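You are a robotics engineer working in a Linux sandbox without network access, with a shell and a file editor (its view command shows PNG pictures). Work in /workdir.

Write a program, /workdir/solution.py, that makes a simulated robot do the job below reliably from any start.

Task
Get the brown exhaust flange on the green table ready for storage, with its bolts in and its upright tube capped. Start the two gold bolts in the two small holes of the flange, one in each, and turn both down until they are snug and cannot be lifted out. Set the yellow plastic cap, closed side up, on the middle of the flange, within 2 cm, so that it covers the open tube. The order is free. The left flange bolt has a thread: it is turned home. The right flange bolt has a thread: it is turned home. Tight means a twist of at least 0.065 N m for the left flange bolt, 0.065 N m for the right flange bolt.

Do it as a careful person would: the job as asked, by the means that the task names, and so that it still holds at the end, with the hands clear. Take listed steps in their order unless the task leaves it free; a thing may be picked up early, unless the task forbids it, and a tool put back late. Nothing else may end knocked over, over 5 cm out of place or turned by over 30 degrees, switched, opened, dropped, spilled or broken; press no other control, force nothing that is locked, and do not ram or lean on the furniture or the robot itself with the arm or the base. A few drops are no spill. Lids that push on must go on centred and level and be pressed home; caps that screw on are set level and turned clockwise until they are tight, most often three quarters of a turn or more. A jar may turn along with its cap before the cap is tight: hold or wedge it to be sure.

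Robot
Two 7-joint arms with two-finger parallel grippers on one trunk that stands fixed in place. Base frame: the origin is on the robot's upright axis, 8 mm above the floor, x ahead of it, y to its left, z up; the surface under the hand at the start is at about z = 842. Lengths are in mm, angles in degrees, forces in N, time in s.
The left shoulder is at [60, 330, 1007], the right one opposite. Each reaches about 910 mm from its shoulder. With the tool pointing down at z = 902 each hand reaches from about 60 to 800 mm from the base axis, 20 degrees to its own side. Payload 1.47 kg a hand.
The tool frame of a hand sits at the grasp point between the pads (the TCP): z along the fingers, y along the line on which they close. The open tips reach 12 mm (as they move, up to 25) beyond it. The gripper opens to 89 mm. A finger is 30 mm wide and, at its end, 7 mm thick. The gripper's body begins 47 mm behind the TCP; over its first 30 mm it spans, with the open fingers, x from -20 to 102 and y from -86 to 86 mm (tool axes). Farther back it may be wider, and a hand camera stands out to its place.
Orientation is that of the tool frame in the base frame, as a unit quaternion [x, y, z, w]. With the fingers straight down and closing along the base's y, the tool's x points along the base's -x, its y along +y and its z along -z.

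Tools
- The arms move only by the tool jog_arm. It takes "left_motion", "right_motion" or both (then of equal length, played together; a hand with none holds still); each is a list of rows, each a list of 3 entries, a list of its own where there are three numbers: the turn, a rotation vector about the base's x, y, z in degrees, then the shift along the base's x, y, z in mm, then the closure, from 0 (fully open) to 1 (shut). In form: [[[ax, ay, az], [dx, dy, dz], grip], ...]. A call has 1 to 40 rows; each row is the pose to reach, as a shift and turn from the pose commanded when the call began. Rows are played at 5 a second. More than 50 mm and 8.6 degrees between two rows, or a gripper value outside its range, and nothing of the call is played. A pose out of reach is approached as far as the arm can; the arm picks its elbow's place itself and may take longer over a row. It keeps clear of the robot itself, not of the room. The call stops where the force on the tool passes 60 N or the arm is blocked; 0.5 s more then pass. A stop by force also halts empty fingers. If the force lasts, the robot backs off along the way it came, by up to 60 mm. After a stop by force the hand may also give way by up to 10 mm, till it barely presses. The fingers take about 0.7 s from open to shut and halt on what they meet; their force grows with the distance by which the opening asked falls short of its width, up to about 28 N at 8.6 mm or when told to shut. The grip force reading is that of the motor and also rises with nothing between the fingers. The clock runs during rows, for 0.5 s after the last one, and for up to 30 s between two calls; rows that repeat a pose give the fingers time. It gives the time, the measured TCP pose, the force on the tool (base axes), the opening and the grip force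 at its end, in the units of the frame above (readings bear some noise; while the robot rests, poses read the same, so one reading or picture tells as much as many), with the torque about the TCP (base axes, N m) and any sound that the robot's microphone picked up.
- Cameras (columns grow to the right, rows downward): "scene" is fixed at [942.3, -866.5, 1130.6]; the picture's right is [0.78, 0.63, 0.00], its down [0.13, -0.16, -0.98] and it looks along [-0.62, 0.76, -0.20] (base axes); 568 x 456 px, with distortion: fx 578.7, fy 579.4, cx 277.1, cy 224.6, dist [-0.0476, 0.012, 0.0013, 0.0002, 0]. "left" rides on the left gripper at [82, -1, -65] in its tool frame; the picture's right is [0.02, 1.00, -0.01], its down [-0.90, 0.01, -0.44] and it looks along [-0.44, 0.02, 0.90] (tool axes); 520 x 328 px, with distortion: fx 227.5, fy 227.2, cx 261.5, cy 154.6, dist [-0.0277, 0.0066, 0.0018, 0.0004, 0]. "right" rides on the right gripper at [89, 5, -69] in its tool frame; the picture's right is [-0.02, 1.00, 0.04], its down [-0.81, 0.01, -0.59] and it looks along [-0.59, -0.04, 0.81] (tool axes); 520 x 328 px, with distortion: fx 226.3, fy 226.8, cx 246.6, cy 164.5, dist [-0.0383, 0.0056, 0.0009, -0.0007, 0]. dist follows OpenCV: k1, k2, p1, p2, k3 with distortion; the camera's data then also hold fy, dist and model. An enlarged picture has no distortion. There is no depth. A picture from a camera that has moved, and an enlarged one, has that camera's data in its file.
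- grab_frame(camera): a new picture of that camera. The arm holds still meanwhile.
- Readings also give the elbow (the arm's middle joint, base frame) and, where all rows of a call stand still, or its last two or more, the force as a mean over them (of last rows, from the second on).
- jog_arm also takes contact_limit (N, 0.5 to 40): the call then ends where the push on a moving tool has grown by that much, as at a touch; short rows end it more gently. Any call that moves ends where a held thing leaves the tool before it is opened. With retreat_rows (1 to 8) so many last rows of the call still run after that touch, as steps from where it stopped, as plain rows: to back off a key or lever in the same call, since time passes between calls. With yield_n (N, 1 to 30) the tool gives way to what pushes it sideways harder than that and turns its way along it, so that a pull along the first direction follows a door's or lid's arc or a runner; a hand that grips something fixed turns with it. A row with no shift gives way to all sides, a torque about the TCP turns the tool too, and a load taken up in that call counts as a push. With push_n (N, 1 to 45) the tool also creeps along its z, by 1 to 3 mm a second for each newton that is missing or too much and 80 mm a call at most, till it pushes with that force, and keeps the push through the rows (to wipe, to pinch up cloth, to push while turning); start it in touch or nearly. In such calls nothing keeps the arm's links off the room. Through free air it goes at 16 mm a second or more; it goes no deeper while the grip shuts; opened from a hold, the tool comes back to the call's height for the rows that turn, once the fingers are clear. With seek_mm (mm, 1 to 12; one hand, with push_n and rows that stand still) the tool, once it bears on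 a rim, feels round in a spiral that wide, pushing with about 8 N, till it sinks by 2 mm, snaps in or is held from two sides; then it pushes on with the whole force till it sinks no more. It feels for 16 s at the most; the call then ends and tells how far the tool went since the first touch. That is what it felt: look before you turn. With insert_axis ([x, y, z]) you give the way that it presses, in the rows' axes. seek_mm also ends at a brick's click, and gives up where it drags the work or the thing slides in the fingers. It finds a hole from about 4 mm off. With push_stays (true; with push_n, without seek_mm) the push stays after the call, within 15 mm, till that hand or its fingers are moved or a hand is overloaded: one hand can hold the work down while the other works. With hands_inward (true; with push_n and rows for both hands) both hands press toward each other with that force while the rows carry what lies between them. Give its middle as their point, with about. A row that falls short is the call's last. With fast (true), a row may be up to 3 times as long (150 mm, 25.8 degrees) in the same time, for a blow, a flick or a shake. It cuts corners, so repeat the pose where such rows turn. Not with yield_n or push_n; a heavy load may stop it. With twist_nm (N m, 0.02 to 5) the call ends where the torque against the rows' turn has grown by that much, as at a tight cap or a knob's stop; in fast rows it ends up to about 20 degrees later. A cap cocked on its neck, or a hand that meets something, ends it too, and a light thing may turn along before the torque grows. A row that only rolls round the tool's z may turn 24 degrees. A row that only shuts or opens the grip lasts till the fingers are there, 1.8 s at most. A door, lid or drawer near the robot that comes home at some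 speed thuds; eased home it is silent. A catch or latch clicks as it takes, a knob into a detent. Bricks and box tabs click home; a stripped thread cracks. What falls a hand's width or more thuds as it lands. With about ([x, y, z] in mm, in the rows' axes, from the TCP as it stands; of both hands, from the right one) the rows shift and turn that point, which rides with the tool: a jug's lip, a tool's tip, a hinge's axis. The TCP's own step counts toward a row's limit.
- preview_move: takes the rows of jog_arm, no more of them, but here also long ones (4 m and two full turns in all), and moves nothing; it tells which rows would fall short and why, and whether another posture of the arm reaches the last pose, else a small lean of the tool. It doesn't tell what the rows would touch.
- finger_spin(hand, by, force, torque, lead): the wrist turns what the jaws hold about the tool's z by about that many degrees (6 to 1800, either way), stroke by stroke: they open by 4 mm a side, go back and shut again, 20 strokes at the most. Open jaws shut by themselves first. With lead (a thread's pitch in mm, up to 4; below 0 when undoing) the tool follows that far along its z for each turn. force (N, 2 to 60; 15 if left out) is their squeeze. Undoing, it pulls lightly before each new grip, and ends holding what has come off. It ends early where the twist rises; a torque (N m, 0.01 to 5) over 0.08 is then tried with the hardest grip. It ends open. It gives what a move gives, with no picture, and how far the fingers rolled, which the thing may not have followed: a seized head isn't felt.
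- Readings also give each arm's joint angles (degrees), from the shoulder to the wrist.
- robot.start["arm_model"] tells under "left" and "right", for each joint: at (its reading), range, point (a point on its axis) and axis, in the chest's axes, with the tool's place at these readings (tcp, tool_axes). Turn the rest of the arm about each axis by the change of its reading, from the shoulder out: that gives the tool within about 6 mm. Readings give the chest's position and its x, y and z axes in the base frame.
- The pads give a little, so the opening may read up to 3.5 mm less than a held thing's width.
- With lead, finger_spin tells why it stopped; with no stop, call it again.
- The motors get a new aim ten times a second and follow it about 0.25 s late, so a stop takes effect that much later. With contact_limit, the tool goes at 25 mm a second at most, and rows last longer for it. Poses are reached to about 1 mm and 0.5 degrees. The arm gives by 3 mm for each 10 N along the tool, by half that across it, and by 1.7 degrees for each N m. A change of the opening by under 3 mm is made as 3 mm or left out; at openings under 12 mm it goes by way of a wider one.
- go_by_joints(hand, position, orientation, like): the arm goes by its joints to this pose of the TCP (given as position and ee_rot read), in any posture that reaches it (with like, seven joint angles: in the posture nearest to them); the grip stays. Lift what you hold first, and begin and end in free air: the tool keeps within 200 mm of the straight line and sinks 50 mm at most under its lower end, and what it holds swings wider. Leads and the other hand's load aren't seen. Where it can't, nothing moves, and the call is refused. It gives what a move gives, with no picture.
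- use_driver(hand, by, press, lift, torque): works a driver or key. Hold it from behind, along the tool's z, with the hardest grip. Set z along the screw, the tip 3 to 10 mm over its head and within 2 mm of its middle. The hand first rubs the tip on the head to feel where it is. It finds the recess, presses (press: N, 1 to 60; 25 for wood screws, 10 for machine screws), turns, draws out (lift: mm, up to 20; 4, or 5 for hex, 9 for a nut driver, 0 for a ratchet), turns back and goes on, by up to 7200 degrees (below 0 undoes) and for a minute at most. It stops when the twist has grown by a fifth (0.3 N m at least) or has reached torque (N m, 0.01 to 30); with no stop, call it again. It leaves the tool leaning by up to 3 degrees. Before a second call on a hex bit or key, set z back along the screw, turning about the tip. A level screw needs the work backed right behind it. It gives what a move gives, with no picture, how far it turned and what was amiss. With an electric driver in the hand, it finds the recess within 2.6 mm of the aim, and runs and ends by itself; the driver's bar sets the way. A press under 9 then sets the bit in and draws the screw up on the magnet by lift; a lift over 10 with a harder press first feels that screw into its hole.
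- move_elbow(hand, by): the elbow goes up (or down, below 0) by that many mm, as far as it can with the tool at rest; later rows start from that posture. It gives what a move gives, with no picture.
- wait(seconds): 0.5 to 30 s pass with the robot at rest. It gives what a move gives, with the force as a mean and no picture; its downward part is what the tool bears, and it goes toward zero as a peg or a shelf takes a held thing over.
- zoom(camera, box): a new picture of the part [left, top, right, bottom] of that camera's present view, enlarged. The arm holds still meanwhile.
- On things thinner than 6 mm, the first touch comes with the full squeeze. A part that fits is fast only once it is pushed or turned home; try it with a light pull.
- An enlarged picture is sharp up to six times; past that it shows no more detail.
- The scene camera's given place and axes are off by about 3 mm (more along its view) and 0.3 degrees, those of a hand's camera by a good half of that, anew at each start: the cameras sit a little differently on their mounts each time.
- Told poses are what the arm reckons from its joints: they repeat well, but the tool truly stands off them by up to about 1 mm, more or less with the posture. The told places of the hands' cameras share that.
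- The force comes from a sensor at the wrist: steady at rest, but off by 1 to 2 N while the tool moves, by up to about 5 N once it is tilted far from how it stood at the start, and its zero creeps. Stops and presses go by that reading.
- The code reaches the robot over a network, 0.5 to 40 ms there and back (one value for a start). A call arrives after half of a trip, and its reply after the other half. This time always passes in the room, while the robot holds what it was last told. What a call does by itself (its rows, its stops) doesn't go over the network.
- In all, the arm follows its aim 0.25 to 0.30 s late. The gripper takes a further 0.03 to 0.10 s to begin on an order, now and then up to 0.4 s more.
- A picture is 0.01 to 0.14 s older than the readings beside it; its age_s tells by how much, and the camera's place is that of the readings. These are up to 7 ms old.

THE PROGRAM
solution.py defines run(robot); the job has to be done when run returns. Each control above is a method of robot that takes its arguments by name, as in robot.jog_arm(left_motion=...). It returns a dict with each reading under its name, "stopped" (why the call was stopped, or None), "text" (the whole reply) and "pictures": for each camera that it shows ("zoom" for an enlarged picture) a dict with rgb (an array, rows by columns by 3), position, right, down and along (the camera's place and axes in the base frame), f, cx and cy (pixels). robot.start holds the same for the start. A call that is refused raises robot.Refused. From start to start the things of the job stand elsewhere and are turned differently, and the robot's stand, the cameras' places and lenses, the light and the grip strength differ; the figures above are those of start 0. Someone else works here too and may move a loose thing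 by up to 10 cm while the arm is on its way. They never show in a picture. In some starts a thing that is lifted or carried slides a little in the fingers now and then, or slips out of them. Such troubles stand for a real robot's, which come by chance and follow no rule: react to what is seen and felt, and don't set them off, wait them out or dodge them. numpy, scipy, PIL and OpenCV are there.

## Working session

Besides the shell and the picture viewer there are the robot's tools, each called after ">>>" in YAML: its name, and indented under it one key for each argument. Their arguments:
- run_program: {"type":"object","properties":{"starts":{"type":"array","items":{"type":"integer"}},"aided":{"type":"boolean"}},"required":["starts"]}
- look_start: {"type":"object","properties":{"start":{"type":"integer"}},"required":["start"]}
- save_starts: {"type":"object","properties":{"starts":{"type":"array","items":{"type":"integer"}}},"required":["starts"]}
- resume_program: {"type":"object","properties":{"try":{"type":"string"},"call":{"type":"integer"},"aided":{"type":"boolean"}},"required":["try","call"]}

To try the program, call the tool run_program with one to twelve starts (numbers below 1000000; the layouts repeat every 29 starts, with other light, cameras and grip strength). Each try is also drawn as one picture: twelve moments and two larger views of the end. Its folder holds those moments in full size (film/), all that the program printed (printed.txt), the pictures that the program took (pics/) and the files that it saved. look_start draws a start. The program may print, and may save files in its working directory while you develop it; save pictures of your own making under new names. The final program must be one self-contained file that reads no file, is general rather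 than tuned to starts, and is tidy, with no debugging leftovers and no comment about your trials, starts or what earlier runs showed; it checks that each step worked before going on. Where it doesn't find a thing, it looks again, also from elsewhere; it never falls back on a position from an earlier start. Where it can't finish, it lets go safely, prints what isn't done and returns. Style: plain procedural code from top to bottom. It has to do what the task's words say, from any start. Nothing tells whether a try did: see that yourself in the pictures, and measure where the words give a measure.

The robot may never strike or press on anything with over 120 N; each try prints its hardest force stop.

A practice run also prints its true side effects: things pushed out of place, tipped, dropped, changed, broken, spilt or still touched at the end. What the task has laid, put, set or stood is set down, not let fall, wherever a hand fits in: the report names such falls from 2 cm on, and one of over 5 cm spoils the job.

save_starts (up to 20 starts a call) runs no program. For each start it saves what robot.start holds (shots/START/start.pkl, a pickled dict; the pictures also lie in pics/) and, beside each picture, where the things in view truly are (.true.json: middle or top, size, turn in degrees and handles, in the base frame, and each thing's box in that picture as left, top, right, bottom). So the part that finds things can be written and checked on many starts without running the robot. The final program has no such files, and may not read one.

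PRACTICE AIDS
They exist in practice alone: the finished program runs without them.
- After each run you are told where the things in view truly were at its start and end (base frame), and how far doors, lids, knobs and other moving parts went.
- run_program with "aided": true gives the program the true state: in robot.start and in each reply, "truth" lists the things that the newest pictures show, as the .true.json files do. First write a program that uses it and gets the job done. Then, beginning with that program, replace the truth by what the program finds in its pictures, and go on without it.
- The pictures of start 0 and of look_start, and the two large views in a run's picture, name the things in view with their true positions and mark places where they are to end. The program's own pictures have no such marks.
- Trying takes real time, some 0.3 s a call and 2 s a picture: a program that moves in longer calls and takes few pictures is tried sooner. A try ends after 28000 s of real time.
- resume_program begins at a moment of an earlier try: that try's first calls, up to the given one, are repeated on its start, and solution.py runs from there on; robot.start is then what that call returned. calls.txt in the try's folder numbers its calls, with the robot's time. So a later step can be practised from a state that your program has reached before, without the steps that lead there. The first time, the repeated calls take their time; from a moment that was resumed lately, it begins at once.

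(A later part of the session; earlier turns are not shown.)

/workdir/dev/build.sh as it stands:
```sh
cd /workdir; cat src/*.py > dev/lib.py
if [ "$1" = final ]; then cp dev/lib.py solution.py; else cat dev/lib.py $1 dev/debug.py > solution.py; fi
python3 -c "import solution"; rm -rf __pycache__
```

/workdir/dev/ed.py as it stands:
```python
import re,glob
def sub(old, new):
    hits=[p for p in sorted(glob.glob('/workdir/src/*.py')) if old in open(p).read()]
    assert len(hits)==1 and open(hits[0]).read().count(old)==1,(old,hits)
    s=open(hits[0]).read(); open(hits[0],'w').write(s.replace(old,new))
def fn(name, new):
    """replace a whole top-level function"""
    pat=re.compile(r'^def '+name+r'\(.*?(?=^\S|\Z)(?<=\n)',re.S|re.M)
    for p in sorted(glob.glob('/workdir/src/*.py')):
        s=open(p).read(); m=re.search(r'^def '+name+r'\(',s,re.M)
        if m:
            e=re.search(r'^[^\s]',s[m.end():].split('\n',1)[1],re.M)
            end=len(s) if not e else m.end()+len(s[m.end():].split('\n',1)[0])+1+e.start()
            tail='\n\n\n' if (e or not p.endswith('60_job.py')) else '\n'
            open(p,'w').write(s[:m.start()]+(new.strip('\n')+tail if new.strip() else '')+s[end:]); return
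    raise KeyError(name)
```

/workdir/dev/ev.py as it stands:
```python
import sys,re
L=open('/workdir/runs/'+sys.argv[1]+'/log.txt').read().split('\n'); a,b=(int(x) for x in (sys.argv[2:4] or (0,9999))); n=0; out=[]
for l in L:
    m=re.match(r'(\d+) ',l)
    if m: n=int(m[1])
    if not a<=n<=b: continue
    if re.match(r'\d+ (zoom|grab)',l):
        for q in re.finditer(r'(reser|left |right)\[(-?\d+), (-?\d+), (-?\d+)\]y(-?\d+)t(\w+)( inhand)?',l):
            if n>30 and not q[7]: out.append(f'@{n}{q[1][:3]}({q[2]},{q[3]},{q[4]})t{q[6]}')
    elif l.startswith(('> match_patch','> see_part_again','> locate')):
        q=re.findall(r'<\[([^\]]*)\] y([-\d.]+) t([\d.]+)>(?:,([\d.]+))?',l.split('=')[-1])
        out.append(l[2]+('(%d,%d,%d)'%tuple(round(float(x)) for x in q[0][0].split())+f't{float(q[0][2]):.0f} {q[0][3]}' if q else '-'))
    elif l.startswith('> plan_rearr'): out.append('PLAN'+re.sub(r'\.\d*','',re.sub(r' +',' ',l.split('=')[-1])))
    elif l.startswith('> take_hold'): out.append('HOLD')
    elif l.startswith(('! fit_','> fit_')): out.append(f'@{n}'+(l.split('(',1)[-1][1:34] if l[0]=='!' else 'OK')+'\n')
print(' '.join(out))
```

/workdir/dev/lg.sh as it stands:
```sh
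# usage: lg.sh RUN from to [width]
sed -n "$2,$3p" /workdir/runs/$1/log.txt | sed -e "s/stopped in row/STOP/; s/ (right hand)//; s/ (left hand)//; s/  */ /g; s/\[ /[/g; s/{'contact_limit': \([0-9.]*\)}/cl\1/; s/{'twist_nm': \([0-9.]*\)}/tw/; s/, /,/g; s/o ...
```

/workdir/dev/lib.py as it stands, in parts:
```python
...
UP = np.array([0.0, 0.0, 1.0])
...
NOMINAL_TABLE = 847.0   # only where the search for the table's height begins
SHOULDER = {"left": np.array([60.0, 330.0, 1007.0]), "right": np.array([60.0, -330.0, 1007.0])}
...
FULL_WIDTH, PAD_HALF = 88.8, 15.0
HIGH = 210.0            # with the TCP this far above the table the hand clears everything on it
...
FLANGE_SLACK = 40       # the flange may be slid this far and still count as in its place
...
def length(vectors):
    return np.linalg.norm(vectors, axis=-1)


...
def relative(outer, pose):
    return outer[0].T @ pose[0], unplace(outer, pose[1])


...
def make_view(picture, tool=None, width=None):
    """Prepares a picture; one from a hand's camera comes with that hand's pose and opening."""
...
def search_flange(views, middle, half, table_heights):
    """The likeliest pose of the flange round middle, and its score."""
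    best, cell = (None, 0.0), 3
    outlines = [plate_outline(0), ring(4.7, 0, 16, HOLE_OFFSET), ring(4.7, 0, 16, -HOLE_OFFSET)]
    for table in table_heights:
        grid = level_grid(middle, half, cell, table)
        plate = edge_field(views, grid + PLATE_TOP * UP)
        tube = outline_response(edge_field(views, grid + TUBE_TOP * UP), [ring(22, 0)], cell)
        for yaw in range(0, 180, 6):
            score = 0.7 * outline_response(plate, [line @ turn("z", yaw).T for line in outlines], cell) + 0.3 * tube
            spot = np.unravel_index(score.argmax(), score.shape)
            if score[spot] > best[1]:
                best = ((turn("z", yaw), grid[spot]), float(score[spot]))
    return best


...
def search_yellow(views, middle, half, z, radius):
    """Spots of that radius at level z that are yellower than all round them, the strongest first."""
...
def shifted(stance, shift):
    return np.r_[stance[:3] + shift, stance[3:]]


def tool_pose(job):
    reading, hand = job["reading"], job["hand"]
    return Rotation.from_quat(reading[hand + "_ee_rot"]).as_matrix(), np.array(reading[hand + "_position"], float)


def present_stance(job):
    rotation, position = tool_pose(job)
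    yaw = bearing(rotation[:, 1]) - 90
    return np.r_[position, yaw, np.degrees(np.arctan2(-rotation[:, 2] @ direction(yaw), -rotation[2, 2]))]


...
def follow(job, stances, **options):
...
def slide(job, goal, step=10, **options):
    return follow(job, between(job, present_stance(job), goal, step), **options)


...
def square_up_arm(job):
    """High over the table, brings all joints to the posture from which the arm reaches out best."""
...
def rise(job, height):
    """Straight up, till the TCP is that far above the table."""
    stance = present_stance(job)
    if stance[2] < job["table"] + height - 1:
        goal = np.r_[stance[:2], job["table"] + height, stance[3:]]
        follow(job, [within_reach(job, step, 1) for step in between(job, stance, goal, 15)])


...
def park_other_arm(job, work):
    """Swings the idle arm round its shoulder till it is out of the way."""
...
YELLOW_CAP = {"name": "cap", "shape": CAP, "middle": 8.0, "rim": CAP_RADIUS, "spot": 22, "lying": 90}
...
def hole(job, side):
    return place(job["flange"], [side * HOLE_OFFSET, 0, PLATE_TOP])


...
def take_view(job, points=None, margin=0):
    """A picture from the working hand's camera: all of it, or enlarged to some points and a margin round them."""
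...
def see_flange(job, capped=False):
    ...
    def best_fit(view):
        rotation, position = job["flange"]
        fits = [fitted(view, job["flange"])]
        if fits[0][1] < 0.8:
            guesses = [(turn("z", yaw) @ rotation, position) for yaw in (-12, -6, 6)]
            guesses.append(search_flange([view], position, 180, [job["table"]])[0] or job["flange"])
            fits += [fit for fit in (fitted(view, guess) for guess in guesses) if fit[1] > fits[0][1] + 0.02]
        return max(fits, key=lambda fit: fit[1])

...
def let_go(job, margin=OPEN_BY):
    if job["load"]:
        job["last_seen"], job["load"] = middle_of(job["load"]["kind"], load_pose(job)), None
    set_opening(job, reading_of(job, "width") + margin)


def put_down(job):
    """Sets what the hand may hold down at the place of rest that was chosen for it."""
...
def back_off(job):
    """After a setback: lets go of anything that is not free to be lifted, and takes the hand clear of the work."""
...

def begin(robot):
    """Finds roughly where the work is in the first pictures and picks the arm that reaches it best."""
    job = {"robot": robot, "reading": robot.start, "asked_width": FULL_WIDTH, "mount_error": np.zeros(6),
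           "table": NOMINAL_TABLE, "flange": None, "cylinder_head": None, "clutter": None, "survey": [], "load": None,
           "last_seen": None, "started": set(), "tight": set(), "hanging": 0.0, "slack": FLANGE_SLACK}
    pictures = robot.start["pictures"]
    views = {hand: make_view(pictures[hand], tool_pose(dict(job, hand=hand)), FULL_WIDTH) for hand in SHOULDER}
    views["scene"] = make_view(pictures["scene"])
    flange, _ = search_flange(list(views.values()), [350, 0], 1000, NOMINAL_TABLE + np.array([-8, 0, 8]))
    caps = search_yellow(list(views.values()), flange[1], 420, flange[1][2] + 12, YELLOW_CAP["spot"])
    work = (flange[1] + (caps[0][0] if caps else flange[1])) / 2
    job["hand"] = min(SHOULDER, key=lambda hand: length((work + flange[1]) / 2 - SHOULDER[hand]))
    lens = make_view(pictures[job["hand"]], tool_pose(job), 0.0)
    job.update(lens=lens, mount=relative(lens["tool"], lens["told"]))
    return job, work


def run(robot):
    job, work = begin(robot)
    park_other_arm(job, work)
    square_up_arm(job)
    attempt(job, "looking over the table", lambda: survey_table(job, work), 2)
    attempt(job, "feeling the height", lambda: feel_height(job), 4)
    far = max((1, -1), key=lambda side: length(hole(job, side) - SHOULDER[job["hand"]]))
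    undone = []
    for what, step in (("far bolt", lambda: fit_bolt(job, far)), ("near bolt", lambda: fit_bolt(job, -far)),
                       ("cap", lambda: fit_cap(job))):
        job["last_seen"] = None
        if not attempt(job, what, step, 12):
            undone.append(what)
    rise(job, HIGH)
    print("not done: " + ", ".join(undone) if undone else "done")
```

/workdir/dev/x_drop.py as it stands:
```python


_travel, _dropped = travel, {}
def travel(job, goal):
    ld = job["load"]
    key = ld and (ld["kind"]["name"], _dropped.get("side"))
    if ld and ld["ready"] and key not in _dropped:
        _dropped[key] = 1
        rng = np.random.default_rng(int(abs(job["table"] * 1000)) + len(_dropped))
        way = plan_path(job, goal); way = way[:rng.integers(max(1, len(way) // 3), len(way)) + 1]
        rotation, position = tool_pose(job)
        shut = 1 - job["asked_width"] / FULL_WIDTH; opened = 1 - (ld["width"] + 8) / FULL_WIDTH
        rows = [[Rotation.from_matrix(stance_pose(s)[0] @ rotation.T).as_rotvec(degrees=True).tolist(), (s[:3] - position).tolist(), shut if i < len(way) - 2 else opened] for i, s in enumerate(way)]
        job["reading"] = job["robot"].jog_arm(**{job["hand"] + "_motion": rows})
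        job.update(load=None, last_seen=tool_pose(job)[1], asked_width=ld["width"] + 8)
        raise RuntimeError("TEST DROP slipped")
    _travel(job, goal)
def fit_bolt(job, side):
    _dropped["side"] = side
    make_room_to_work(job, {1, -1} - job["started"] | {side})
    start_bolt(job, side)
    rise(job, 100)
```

```bash
cd /workdir; grep -n "catch_thread\|see_part_again\|! " runs/018_start23/log.txt | cut -c1-200; python3 dev/ev.py 018_start23
```

```text
46:> see_part_again bolt <[ 677.6 -259.8  840.7] y14.6 t0.0> = <[ 677.5 -259.2  840.7] y14.5 t0.0> 
49:> see_part_again bolt <[ 677.5 -259.2  840.7] y14.5 t0.0> = <[ 677.7 -259.1  840.7] y14.5 t0.0> 
68:> catch_thread -1 = True 
162:> see_part_again bolt <[ 508.4 -187.5  840.7] y14.8 t0.0> = <[ 508.2 -187.6  840.7] y14.5 t0.0> 
165:> see_part_again bolt <[ 508.2 -187.6  840.7] y14.5 t0.0> = <[ 508.  -187.5  840.7] y14.6 t0.0> 
190:> catch_thread 1 = False 
191:! fit_bolt RuntimeError('the thread did not catch')
289:! see_part_again RuntimeError('the cap is no longer where it was')
290:! take_hold RuntimeError('the cap is no longer where it was')
291:! fit_cap RuntimeError('the cap is no longer where it was')
310:> see_part_again cap <[ 520.4 -461.7  841. ] y23.8 t0.0> = <[ 521.6 -461.7  841. ] y24.2 t0.0> 
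313:> see_part_again cap <[ 521.6 -461.7  841. ] y24.2 t0.0> = <[ 522.1 -461.8  841. ] y24.7 t0.0> 
m(678,-260,841)t0 0.92 s(678,-259,841)t0  s(678,-259,841)t0  HOLD @55rig(693,-154,876)t0 @107rig(694,-154,862)t0 @131rig(698,-152,861)t0 @132OK
 m(508,-188,841)t0 0.91 s(508,-188,841)t0  s(508,-188,841)t0  HOLD @157the thread did not catch')
 @172lef(610,-81,876)t0 @172rig(699,-152,861)t0 @238lef(612,-77,861)t0 @238rig(698,-153,861)t0 @239OK
 m(582,-461,841)t0 0.95 @244res(521,-462,848)t0 @244the cap is no longer where it was
 m(520,-462,841)t0 0.95 m(520,-462,841)t0 0.95 m(520,-462,842)t3 0.94 s(522,-462,841)t0  s(522,-462,841)t0  HOLD @281res(655,-115,903)t0 m(656,-115,896)t0 0.94 @282OK
```

```bash
cd /workdir; sh dev/lg.sh 018_start23 166 225 170; echo; sh dev/lg.sh 018_start23 112 160 170
```

```text
139 234.7 r1 [508.5 -187.3 887.1 -105.1 -0.1] F [-0.1,0.1,0.4] Mz 0.01 w 32.8 
140 235.5 r1 [507.2 -187.4 885.9 -105.6 -0.2] F [-0.2,0.0,0.3] Mz 0.01 w 32.8 
141 236.4 r1 [508.2 -187.5 887.1 -105.1 -0.1] F [-0.3,0.1,0.1] Mz 0.01 w 32.8 
142 237.3 r1 [508.1 -188.5 887.1 -105.1 0.4] F [-0.2,0.1,0.1] Mz 0.01 w 16.8 
> take_hold bolt <[508.4 -187.5 840.7] y14.8 t0.0> [508.4 -187.5 886.7 254.8 0. ] 17.00 = None 
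143 239.1 r2 [508.1 -188.1 894.4 -105.1 0.4] F [-0.1,0.0,-0.2] Mz 0.01 w 16.8 
144 242.3 r12 [610.4 -78.5 917.2 -100.7 0. ] F [-0.3,0.3,0.3] Mz 0.01 w 16.8 
145 zoom left [610,-78,886]y-41t0 inhand[0.4 -0.6 31.2]
> search_flange [654.6 -115.5 841. ] 180 (841.01) = (<[654.6 -115.5 841. ] y138.0 t0.0>,0.38) 
> see_flange = 0.93 <[653.9 -116. 841. ] y140.8 t0.1> sup 0.79
146 zoom 
> see_load = None [-0.3 -0.6 46.4] axis [0.4 -0.2] sup 0.27
147 243.6 r2 cl5 [610.4 -81.5 910.7 -100.2 0. ] F [-0.1,0.2,0.1] Mz 0.01 w 16.8 
148 244.4 r1 [610.8 -79.9 910.9 -100.7 0.5] F [-0.3,0.0,0.0] Mz 0.01 w 16.8 
149 246.4 r15 cl3 [610.6 -79.8 908.7 -100.7 0.3] F [0.2,0.2,0.6] Mz 0.01 w 16.8 ["STOP 7: the force on the tool changed by as much as was asked; the commanded pose now li
150 247.6 r3 {'push_n': 5} [610.6 -79.8 908.7 -100.7 0.3] F [-1.5,-0.5,4.9] Mz 0.0 w 16.8 
151 250.7 r10 {'push_n': 5,'twist_nm': 0.06} [611. -78.3 908.7 49.5 -0.2] F [0.2,2.4,4.7] Mz 0.01 w 16.8 
152 251.8 r3 [610.9 -78.4 908.7 49.5 0. ] F [1.2,2.5,2.4] Mz 0.0 w 16.8 
153 253.0 r3 [610.6 -79. 908.8 49.5 0.4] F [-0.1,2.6,0.4] Mz 0.0 w 16.8 
154 254.2 r3 [610.4 -79.9 909. 49.5 0.4] F [-1.4,1.9,-1.2] Mz 0.0 w 16.8 
155 255.3 r3 [610.7 -80.4 910.5 49.5 0.4] F [-0.1,0.2,0.0] Mz 0.0 w 16.8 
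156 256.5 r3 [610.4 -79.9 911.2 49.5 0.5] F [-0.1,0.2,-0.1] Mz 0.0 w 16.8 
157 257.6 r3 [610.2 -80.1 912.2 49.5 0.5] F [-0.2,0.2,0.0] Mz 0.0 w 16.8 
> holds_fast = False 
> catch_thread 1 = False 
! fit_bolt RuntimeError('the thread did not catch')
158 258.8 r3 [610.2 -80.1 912.1 49.5 0.5] F [-0.2,0.2,-0.1] Mz 0.0 w 16.8 
159 259.9 r3 [610.3 -80. 912.9 49.5 0.5] F [-0.1,0.2,-0.1] Mz 0.0 w 16.8 
160 261.1 r3 [610.4 -80. 913.8 49.5 0.5] F [-0.1,0.1,-0.1] Mz 0.0 w 16.8 
161 262.2 r3 [610.3 -80.1 914.7 49.5 0.5] F [0.0,0.2,-0.1] Mz 0.01 w 16.8 
162 263.4 r3 [610.4 -80. 915.6 49.5 0.5] F [-0.1,0.1,-0.2] Mz 0.01 w 16.8 
> holds_fast = False 
163 264.9 wai r1 {'seconds': 1} [610.3 -80. 915.5 49.5 0.5] F [-0.1,0.2,-0.1] Mz 0.01 w 16.8 
164 265.9 r2 [610.6 -79.9 924.2 49.5 0.4] F [-0.1,-0.1,-0.2] Mz 0.0 w 16.8 
165 268.6 r9 [610.3 -79.3 918.6 -241.8 0.2] F [0.1,0.2,-0.1] Mz 0.01 w 16.8 
166 270.9 r9 [609.7 -80.4 916.6 -180.7 0.2] F [0.0,0.2,-0.1] Mz 0.01 w 16.8 
167 zoom left [611,-80,885]y-120t6 inhand[1.2 -0.4 31.6]
> see_flange = 0.73 <[654.2 -115.8 841. ] y141.2 t0.1> sup 0.90
168 zoom 
> see_load = None [2. -0.5 46.4] axis [-5.3 -0.1] sup 0.28
169 272.1 r2 cl5 [612. -81. 911.9 -180.2 -5.3] F [0.0,0.2,0.0] Mz 0.02 w 16.8 
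170 273.9 r16 cl3 [612. -81.3 907.8 -180.3 -5.4] F [-0.4,-0.7,0.0] Mz 0.01 w 16.8 ["STOP 6: the force on the tool changed by as much as was asked; the commanded pose now 
171 274.8 r1 [612. -80.9 908. -180.3 -5.4] F [0.0,-0.1,0.2] Mz 0.01 w 24.9 
172 zoom left [610,-81,876]y-120t0 right[699,-152,861]y-31t0
> see_flange = 0.48 <[654.5 -115.9 841. ] y141.5 t0.1> sup 0.91
173 zoom 
> see_bolt_in_hole 1 = <[609.7 -80.5 861.3] y59.8 t0.0> sup 0.94
174 275.9 r1 cl5 [609.8 -81.3 906.9 -180.3 -0.2] F [-0.1,0.0,0.0] Mz 0.0 w 24.9 
175 276.7 r1 [609.7 -80.1 907.5 -180.3 0. ] F [-0.2,0.1,0.0] Mz 0.0 w 24.9 
176 279.2 r10 [609.9 -79.8 907.8 -0.2 -0.1] F [-0.1,0.0,0.1] Mz 0.01 w 24.9 
177 280.2 r1 [610.1 -80.5 907.7 -0.2 -0.1] F [-0.1,-1.3,0.1] Mz 0.0 w 16.8 
178 284.1 r15 tw [609.9 -80. 906.4 49.3 -0.1] F [-1.0,-0.4,0.3] Mz 0.0 w 16.8 
179 285.1 r1 [609.9 -80. 906.4 49.3 -0.1] F [0.0,0.1,0.2] Mz 0.01 w 24.9 
180 288.6 r15 [609.7 -79.6 906.1 -10.4 -0.1] F [0.0,0.1,0.2] Mz 0.0 w 24.9 
181 289.6 r1 [609.8 -79.8 906.1 -10.4 -0.1] F [0.0,-0.5,0.3] Mz 0.01 w 16.8 
182 293.3 r14 tw [609.8 -80. 905.1 49.1 -0.1] F [0.2,-0.2,0.3] Mz 0.0 w 16.8 
183 294.3 r1 [609.8 -80. 905.1 49.2 -0.1] F [0.1,0.3,0.1] Mz 0.01 w 24.9 
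184 297.9 r15 [609.8 -80. 905.5 -10.8 -0.2] F [-0.1,0.3,0.2] Mz 0.0 w 24.9 
185 298.8 r1 [609.8 -80. 905.3 -10.8 -0.1] F [0.0,0.3,0.1] Mz 0.01 w 16.8 
186 302.3 r14 tw [609.8 -79.8 903.9 49.4 -0.1] F [0.1,0.5,0.1] Mz 0.01 w 16.8 

95 169.7 r1 [693.5 -154.6 894.5 -19.3 -0.1] F [-0.2,-0.4,0.0] Mz 0.01 w 16.8 
96 173.1 r14 tw [693.5 -154.8 893.5 40.2 -0.3] F [0.3,-0.5,0.1] Mz 0.01 w 16.8 
97 174.5 r1 [693.5 -154.8 893.5 40.7 -0.1] F [0.0,-0.1,0.0] Mz 0.01 w 24.9 
98 178.1 r15 [693.4 -154.6 893.9 -19.3 -0.1] F [-0.1,0.0,0.1] Mz 0.01 w 24.9 
99 179.1 r1 [693.5 -154.7 893.9 -19.3 -0.1] F [-0.2,-0.4,0.1] Mz 0.02 w 16.8 
100 180.6 r5 {'push_n': 10} [693.7 -154.5 893.9 -19.3 -0.3] F [-4.7,-1.8,10.5] Mz 0.02 w 16.8 
101 188.8 r38 {'push_n': 10,'twist_nm': 0.04} [694.3 -154.1 891.9 40.4 -0.4] F [-2.3,0.5,8.3] Mz 0.02 w 16.8 
102 189.7 r2 [694.3 -154.1 891.9 40.2 -0.4] F [-1.0,0.6,5.9] Mz 0.02 w 16.8 
103 190.7 r2 [694.3 -154.1 891.9 40.3 -0.4] F [0.3,0.9,3.1] Mz 0.02 w 16.8 
104 191.6 r2 [694.3 -154.1 891.9 40.3 -0.4] F [0.4,0.9,3.2] Mz 0.02 w 16.8 
105 192.6 r2 [694.3 -154.1 891.9 40.3 -0.4] F [1.7,1.6,2.8] Mz 0.02 w 16.8 
> final_stroke 25 0.01 = False 
106 193.5 r1 [693.5 -155.1 890.4 40.3 -0.4] F [-0.2,-0.1,0.1] Mz 0.01 w 24.9 
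107 zoom exhau[651,-116,868]y-41t0 right[694,-154,862]y100t0
> see_flange = 1.58 <[652.1 -116.7 841. ] y138.3 t0.1> sup 0.91
108 zoom 
> see_bolt_in_hole -1 = <[695. -154.4 847.1] y-19.5 t0.0> sup 0.84
109 194.5 r1 cl5 [695.1 -153.8 893.2 40.2 0.4] F [-0.3,-0.1,0.2] Mz 0.01 w 24.9 
110 195.3 r1 [695. -154.9 893.2 40.2 0.4] F [-0.3,-0.1,0.3] Mz 0.01 w 24.9 
111 196.0 r1 [694.9 -154.1 893.4 40.2 -0.4] F [-0.2,0.1,0.2] Mz 0.01 w 24.9 
112 199.6 r15 [695.6 -153.9 893.7 -19. -0.5] F [-0.2,0.1,0.2] Mz 0.01 w 24.9 
113 200.5 r1 [694.7 -154.2 892.2 -19. -0.4] F [-1.7,-0.4,0.2] Mz 0.02 w 16.8 
114 202.1 r5 {'push_n': 10} [695.8 -153.6 892.2 -19.1 -0.7] F [-5.0,-1.2,9.7] Mz 0.01 w 16.8 
115 207.6 r38 {'push_n': 10,'twist_nm': 0.04} [696. -153.3 891.2 -133.8 -0. ] F [-1.0,-0.6,0.2] Mz -0.03 w 16.8 ['STOP 15: the torque grew by the amount asked; the comman
116 209.2 r5 {'push_n': 25} [698.1 -152. 889.5 -133.6 0.8] F [-8.6,-2.4,22.6] Mz 0.05 w 16.8 
117 210.3 r3 [698.5 -151.9 889.3 -136.1 1. ] F [-8.4,-1.2,22.8] Mz 0.05 w 16.8 
118 211.5 r3 [698.4 -151.8 889.2 -138.3 1. ] F [-5.4,-0.2,22.0] Mz 0.06 w 16.8 
119 212.6 r3 [698.5 -151.8 889.2 -140.6 1. ] F [-5.4,0.0,20.7] Mz 0.07 w 16.8 
120 213.8 r3 [698.4 -151.8 889.1 -143. 1.1] F [-4.6,-0.3,20.9] Mz 0.09 w 16.8 
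121 214.9 r3 [698.5 -151.8 889.1 -145.3 0.9] F [-5.7,-0.5,20.9] Mz 0.1 w 16.8 
122 216.1 r3 [698.5 -151.8 889.1 -147.8 0.9] F [-5.5,-0.6,20.9] Mz 0.09 w 16.8 
123 217.2 r3 [698.6 -151.8 889.1 -150. 0.8] F [-5.8,-0.7,21.0] Mz 0.08 w 16.8 
124 218.4 r3 [698.8 -151.9 889.2 -152.3 1. ] F [-4.8,-0.5,20.9] Mz 0.32 w 17.1 
125 219.3 r2 [698.8 -151.9 889.2 -152.5 1. ] F [-0.9,0.6,13.2] Mz 0.28 w 17.1 
126 220.3 r2 [698.7 -152. 889.2 -152.6 0.9] F [1.4,1.3,8.0] Mz 0.19 w 17.1 
127 221.3 r2 [698.4 -152.3 889.2 -152.8 0.8] F [2.5,1.6,5.6] Mz 0.08 w 17.1 
128 222.2 r2 [698.5 -152.3 889.2 -152.8 0.7] F [1.4,0.9,3.7] Mz 0.1 w 17.1 
> final_stroke 25 0.01 = True 
129 223.2 r1 [696.8 -152.8 886. -152.8 -0.1] F [0.5,0.3,2.1] Mz 0.01 w 24.9 
130 224.5 r4 [696.1 -153.2 930.2 -152.8 -0.1] F [-0.1,0.0,0.1] Mz 0.0 w 24.9 
131 zoom exhau[654,-116,868]y-39t0 right[698,-152,861]y-31t0
> see_flange = 5.17 <[654.6 -115.5 841. ] y140.8 t0.1> sup 0.87
132 zoom 
> see_bolt_in_hole -1 = <[698.4 -151.7 846.4] y28.6 t0.0> sup 0.88
> fit_bolt -1 = None 
133 228.2 r9 [512.5 -189.7 1050.5 -148.1 0.2] F [-0.2,0.1,0.2] Mz 0.0 w 24.9 
134 zoom 
> match_patches . [42] [7] = (<[508.4 -187.5 840.7] y14.8 t0.0>,0.91) 
135 231.8 r10 [508.4 -187.7 917.2 -105.1 -0.1] F [-0.1,0.2,0.4] Mz 0.0 w 32.8 
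```

```bash
cd /workdir; python3 - <<'E'
s=open('dev/x_drop.py').read()
s=s.replace("""        rotation, position = tool_pose(job)
""","""        if len(way) > 30: follow(job, way[:-30]); way = way[-30:]
        rotation, position = tool_pose(job)
""")
open('dev/x_drop.py','w').write(s)
E
sh dev/build.sh dev/x_drop.py
```

```text
(no output)
```

>>> run_program:
  starts: [20,25,27]
  aided: true

```text
start 20: the program ran to its end; ended at 377 s after 283 calls; force stops 0; side effects: none; picture: runs/019_start20/film.png
truly, at the start (base frame, mm): exhaust flange middle [549.0, -116.0, 881.0], turned 75.0 degrees; reservoir cap middle [630.0, -327.0, 861.0], turned -56.0 degrees; third spark plug middle [475.0, -506.0, 991.0], turned 59.0 degrees; fourth spark plug middle [522.0, -427.0, 991.0], turned 59.0 degrees; second spark plug middle [428.0, -585.0, 991.0], turned 59.0 degrees; cylinder head middle [417.0, -525.0, 916.0], turned 59.0 degrees; first spark plug middle [381.0, -664.0, 991.0], turned 59.0 degrees; left flange bolt middle [485.0, -213.0, 869.0], turned -40.0 degrees; bolt dish middle [654.0, -566.0, 863.0], turned 42.0 degrees; right flange bolt middle [660.0, -270.0, 869.0], turned -40.0 degrees; m-ten bolt middle [751.0, -457.0, 872.0], turned 69.0 degrees; bucket tappet middle [589.0, -744.0, 869.0], turned 61.0 degrees; m-ten bolt middle [784.0, -424.0, 872.0], turned 96.0 degrees; m-ten bolt middle [786.0, -508.0, 872.0], turned 72.0 degrees; tappet tray middle [517.0, -784.0, 864.0], turned 63.0 degrees; bucket tappet middle [570.0, -787.0, 869.0], turned 64.0 degrees
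truly, at the end (base frame, mm): exhaust flange middle [548.0, -118.0, 881.0], turned 76.0 degrees; reservoir cap middle [549.0, -118.0, 916.0], turned -26.0 degrees; right flange bolt middle [534.0, -173.0, 889.0], turned 44.0 degrees; left flange bolt middle [562.0, -62.0, 889.0], turned -127.0 degrees; feeler gauge middle [729.0, -75.0, 859.0], turned 67.0 degrees; fourth spark plug middle [522.0, -427.0, 991.0], turned 59.0 degrees; connecting rod middle [842.0, -164.0, 864.0], turned 76.0 degrees; bearing shell middle [762.0, 139.0, 863.0], turned 24.0 degrees; third spark plug middle [475.0, -506.0, 991.0], turned 59.0 degrees; m-ten bolt middle [784.0, -424.0, 872.0], turned 96.0 degrees; m-ten bolt middle [751.0, -457.0, 872.0], turned 69.0 degrees
far bolt: TEST DROP slipped
near bolt: TEST DROP slipped
cap: TEST DROP slipped
done

start 25: the program ran to its end; ended at 214 s after 166 calls; force stops 0; side effects: none; picture: runs/019_start25/film.png
truly, at the start (base frame, mm): exhaust flange middle [290.0, -604.0, 883.0], turned 85.0 degrees; reservoir cap middle [143.0, -870.0, 863.0], turned 75.0 degrees; fourth spark plug middle [40.0, -756.0, 992.0], turned -6.0 degrees; third spark plug middle [-52.0, -746.0, 992.0], turned -6.0 degrees; second spark plug middle [-143.0, -736.0, 992.0], turned -6.0 degrees; cylinder head middle [-93.0, -701.0, 918.0], turned -6.0 degrees; right flange bolt middle [190.0, -744.0, 871.0], turned -96.0 degrees; left flange bolt middle [139.0, -567.0, 871.0], turned -96.0 degrees; m-ten bolt middle [86.0, -923.0, 873.0], turned -66.0 degrees; m-ten bolt middle [133.0, -932.0, 873.0], turned 40.0 degrees; first spark plug middle [-234.0, -726.0, 992.0], turned -6.0 degrees; bolt dish middle [-57.0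, -899.0, 865.0], turned -13.0 degrees; m-ten bolt middle [67.0, -973.0, 873.0], turned -63.0 degrees; m-ten bolt middle [124.0, -979.0, 873.0], turned -52.0 degrees; connecting rod middle [295.0, -884.0, 866.0], turned 42.0 degrees; feeler gauge middle [410.0, -748.0, 861.0], turned 61.0 degrees
truly, at the end (base frame, mm): exhaust flange middle [289.0, -604.0, 883.0], turned 84.0 degrees; reservoir cap middle [289.0, -605.0, 918.0], turned 99.0 degrees; right flange bolt middle [284.0, -661.0, 890.0], turned 89.0 degrees; left flange bolt middle [295.0, -547.0, 890.0], turned 102.0 degrees; feeler gauge middle [410.0, -748.0, 861.0], turned 61.0 degrees; fourth spark plug middle [40.0, -756.0, 992.0], turned -6.0 degrees; connecting rod middle [295.0, -884.0, 866.0], turned 42.0 degrees; bearing shell middle [564.0, -677.0, 865.0], turned -10.0 degrees; third spark plug middle [-52.0, -746.0, 992.0], turned -6.0 degrees; m-ten bolt middle [133.0, -932.0, 873.0], turned 40.0 degrees; m-ten bolt middle [86.0, -923.0, 873.0], turned -66.0 degrees; cylinder head middle [-93.0, -701.0, 918.0], turned -6.0 degrees
far bolt: TEST DROP slipped
near bolt: TEST DROP slipped
cap: TEST DROP slipped
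done

start 27: the program ran to its end; ended at 248 s after 199 calls; force stops 0; side effects: none; picture: runs/019_start27/film.png
truly, at the start (base frame, mm): exhaust flange middle [613.0, 160.0, 882.0], turned -10.0 degrees; reservoir cap middle [731.0, -1.0, 862.0], turned 43.0 degrees; left flange bolt middle [510.0, -4.0, 870.0], turned 0.0 degrees; fourth spark plug middle [650.0, -145.0, 992.0], turned 81.0 degrees; third spark plug middle [636.0, -236.0, 992.0], turned 81.0 degrees; cylinder head middle [589.0, -275.0, 917.0], turned 81.0 degrees; second spark plug middle [621.0, -327.0, 992.0], turned 81.0 degrees; bearing shell middle [544.0, 355.0, 865.0], turned 152.0 degrees; right flange bolt middle [680.0, 67.0, 870.0], turned 0.0 degrees; first spark plug middle [606.0, -418.0, 992.0], turned 81.0 degrees; feeler gauge middle [677.0, 321.0, 860.0], turned -155.0 degrees
truly, at the end (base frame, mm): exhaust flange middle [613.0, 160.0, 882.0], turned -10.0 degrees; reservoir cap middle [613.0, 160.0, 917.0], turned -40.0 degrees; left flange bolt middle [556.0, 170.0, 890.0], turned -53.0 degrees; right flange bolt middle [669.0, 150.0, 890.0], turned -51.0 degrees; connecting rod middle [735.0, 198.0, 865.0], turned 112.0 degrees; feeler gauge middle [677.0, 321.0, 860.0], turned -155.0 degrees; first spark plug middle [606.0, -418.0, 992.0], turned 81.0 degrees; bearing shell middle [544.0, 355.0, 865.0], turned 152.0 degrees; second spark plug middle [621.0, -327.0, 992.0], turned 81.0 degrees; fourth spark plug middle [650.0, -145.0, 992.0], turned 81.0 degrees; spanner middle [859.0, 210.0, 858.0], turned 102.0 degrees; cylinder head middle [589.0, -275.0, 917.0], turned 81.0 degrees; third spark plug middle [636.0, -236.0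, 992.0], turned 81.0 degrees; m-ten bolt middle [872.0, 30.0, 873.0], turned 63.0 degrees; m-ten bolt middle [857.0, -19.0, 873.0], turned 124.0 degrees; m-ten bolt middle [924.0, 31.0, 873.0], turned 78.0 degrees
far bolt: TEST DROP slipped
near bolt: TEST DROP slipped
cap: TEST DROP slipped
done
```

```bash
cd /workdir; for r in 20 25 27; do python3 dev/ev.py 019_start$r; echo ======; done
```

```text
m(485,-214,854)t0 0.93 s(485,-214,854)t0  s(485,-214,854)t0  HOLD @43TEST DROP slipped')
 @47lef(632,-109,866)t105 m(622,-98,869)t102 0.89 m(622,-98,869)t102 0.89 m(622,-98,871)t105 0.90 PLAN ([ 640 -118 883 132 -35 ],23,[ 653 -185 878 195 65 ])  s(622,-98,869)t102  s(623,-99,869)t102  HOLD @89lef(672,-179,869)t0 m(672,-180,854)t0 0.95 m(672,-180,854)t0 0.91 m(672,-179,855)t0 0.91 s(672,-179,854)t0  s(672,-179,854)t0  HOLD @121OK
 @123lef(563,-62,889)t0 m(505,-214,870)t102 0.28 m(660,-270,854)t0 0.92 s(660,-271,854)t0  s(660,-271,854)t0  HOLD @135TEST DROP slipped')
 @139rig(614,-230,866)t105 m(626,-240,869)t102 0.88 m(625,-241,869)t102 0.89 m(625,-240,871)t105 0.89 PLAN ([ 613 -229 881 195 0 ],31,[ 713 -259 881 180 0 ])  s(625,-241,869)t102  s(625,-241,869)t102  HOLD @171rig(714,-260,866)t105 m(722,-273,869)t102 0.91 m(722,-273,869)t102 0.89 m(722,-273,870)t105 0.90 PLAN ([ 705 -246 879 121 65 ],23,[ 709 -243 883 285 -35 ])  s(721,-272,869)t102  s(721,-272,869)t102  HOLD @213rig(713,-257,869)t0 m(713,-258,854)t0 0.93 m(713,-258,854)t0 0.93 m(713,-258,854)t0 0.93 s(713,-257,854)t0  s(713,-257,854)t0  HOLD @238OK
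 @240rig(534,-173,889)t0 @240lef(562,-62,889)t0 m(630,-327,854)t0 0.96 s(631,-327,854)t0  s(630,-328,854)t0  HOLD @253TEST DROP slipped')
 @258res(603,-255,861)t0 m(603,-256,854)t0 0.98 m(603,-255,854)t0 0.98 m(603,-255,853)t0 0.98 s(603,-255,854)t0  s(603,-256,854)t0  HOLD @281res(549,-118,916)t0 m(549,-118,909)t1 0.92 @282OK

======
m(190,-744,856)t0 0.92 s(190,-744,856)t0  s(190,-744,856)t0  HOLD @42TEST DROP slipped')
 @46rig(239,-700,871)t0 m(238,-700,856)t0 0.94 m(238,-700,856)t0 0.91 m(238,-701,857)t1 0.91 s(239,-700,856)t0  s(238,-700,856)t0  HOLD @78OK
 @80rig(284,-661,890)t0 m(140,-568,856)t0 0.91 s(140,-568,856)t0  s(140,-568,856)t0  HOLD @94TEST DROP slipped')
 @98lef(189,-562,871)t0 m(189,-563,856)t0 0.91 m(189,-562,856)t0 0.91 m(189,-562,857)t0 0.92 s(189,-562,856)t0  s(189,-562,856)t0  HOLD @124OK
 @126lef(295,-547,890)t0 m(144,-870,856)t0 0.96 s(144,-870,856)t0  s(143,-870,856)t0  HOLD @138TEST DROP slipped')
 @142res(192,-787,863)t0 m(191,-787,856)t0 0.98 m(191,-787,856)t0 0.97 m(191,-787,856)t1 0.97 s(192,-787,856)t0  s(192,-787,856)t0  HOLD @164res(289,-605,918)t0 m(290,-605,911)t0 0.93 @165OK

======
m(680,68,855)t0 0.92 s(680,68,855)t0  @39res(760,-60,862)t0 s(679,68,855)t0  HOLD @43TEST DROP slipped')
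 @47rig(677,90,870)t0 m(677,90,855)t0 0.95 m(677,90,855)t0 0.90 m(676,90,856)t1 0.91 s(677,90,855)t0  s(677,91,855)t0  HOLD @77OK
 @79rig(667,151,890)t0 m(511,-3,855)t0 0.92 PLAN ([511 -0 887 255 -10 ],23,[509 -0 887 285 -10 ])  s(510,-4,855)t0  s(510,-4,855)t0  HOLD @105lef(511,-3,870)t0 m(511,-3,855)t0 0.94 m(511,-3,855)t0 0.94 m(511,-3,855)t1 0.94 s(510,-3,855)t0  s(510,-3,855)t0  HOLD @119TEST DROP slipped')
 @123lef(537,94,870)t0 m(538,95,855)t0 0.95 m(537,95,855)t0 0.92 m(538,95,855)t1 0.92 s(537,95,855)t0  s(538,94,855)t0  HOLD @152OK
 @154rig(669,150,890)t0 @154lef(556,170,890)t0 m(761,-59,855)t0 0.98 s(760,-59,855)t0  s(761,-60,855)t0  HOLD @165TEST DROP slipped')
 @171res(691,17,862)t0 m(691,18,855)t0 0.97 m(691,18,855)t0 0.97 m(691,18,855)t1 0.98 s(691,18,855)t0  s(690,17,855)t0  HOLD @197res(613,160,917)t0 m(614,161,910)t2 0.93 @198OK

======
```

```bash
cd /workdir/dev; python3 - <<'E'
from ed import *
fn('attempt','''
def withdraw(job):
    """Sets down what the hand may still hold, at the worst right below it, and takes the hand up and away."""
    if job["load"] and job["setbacks"] > 1:
        slide(job, shifted(present_stance(job), (job["table"] - tool_pose(job)[1][2]) * UP), 2, contact_limit=3)
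        let_go(job)
    put_down(job)
    rise(job, HIGH)


def attempt(job, what, tries, step, *arguments):
    """Runs a step of the job, anew after each setback, and tells whether it got done.

    A LookupError says that the step saw no way at all, which uses up its tries sooner.
    """
    job.update(setbacks=0, last_seen=None)
    while job["setbacks"] < tries:
        try:
            if job["unsettled"]:
                back_off(job)
                job["unsettled"] = False
            step(job, *arguments)
            return True
        except (RuntimeError, LookupError, ValueError, job["robot"].Refused) as setback:
            print(f"{what}: {setback}")
            job.update(setbacks=job["setbacks"] + 1, unsettled=True)
            if isinstance(setback, LookupError):
                tries -= 4
    return False
''')
fn('begin','''
def begin(robot):
    """Finds roughly where the work is in the first pictures and picks the arm that reaches it best."""
    job = {"robot": robot, "reading": robot.start, "asked_width": FULL_WIDTH, "mount_error": np.zeros(6), "hanging": 0.0,
           "table": NOMINAL_TABLE, "flange": None, "cylinder_head": None, "clutter": None, "load": None,
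           "started": set(), "tight": set(), "slack": FLANGE_SLACK, "unsettled": False}
    pictures = robot.start["pictures"]
    views = [make_view(pictures[hand], tool_pose(dict(job, hand=hand)), FULL_WIDTH) for hand in SHOULDER]
    views.append(make_view(pictures["scene"]))
    flange, _ = search_flange(views, [350, 0], 1000, NOMINAL_TABLE + np.array([-8, 0, 8]))
    caps = search_yellow(views, flange[1], 420, flange[1][2] + 12, YELLOW_CAP["spot"])
    work = (flange[1] + (caps[0][0] if caps else flange[1])) / 2
    job["hand"] = min(SHOULDER, key=lambda hand: length((work + flange[1]) / 2 - SHOULDER[hand]))
    lens = make_view(pictures[job["hand"]], tool_pose(job), 0.0)
    job.update(lens=lens, mount=relative(lens["tool"], lens["told"]))
    return job, work


def get_ready(job, work):
    park_other_arm(job, work)
    square_up_arm(job)
''')
fn('run','''
def run(robot):
    job, work = begin(robot)
    attempt(job, "getting ready", 2, get_ready, work)
    undone = ["far bolt", "near bolt", "cap"]
    if attempt(job, "looking over the table", 3, survey_table, work):
        attempt(job, "feeling the height", 4, feel_height)
        far = max((1, -1), key=lambda side: length(hole(job, side) - SHOULDER[job["hand"]]))
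        for what, *step in (("far bolt", fit_bolt, far), ("near bolt", fit_bolt, -far), ("cap", fit_cap)):
            if attempt(job, what, 14, *step):
                undone.remove(what)
    attempt(job, "taking the hand away", 4, withdraw)
    print("not done: " + ", ".join(undone) if undone else "done")
''')
sub("    best, cell = (None, 0.0), 3\n    outlines","    best, cell = (None, -np.inf), 3\n    outlines")
sub('''search_flange([view], position, 180, [job["table"]])[0] or job["flange"])''','''search_flange([view], position, 180, [job["table"]])[0])''')
E
cat > x_frame.py <<'E'


_take_hold0 = take_hold
def take_hold(job, *a):
    _take_hold0(job, *a)
    take_view(job)
E
cd ..; cat dev/x_frame.py dev/x_drop.py > dev/x_both.py; sh dev/build.sh dev/x_both.py
```

```text
(no output)
```

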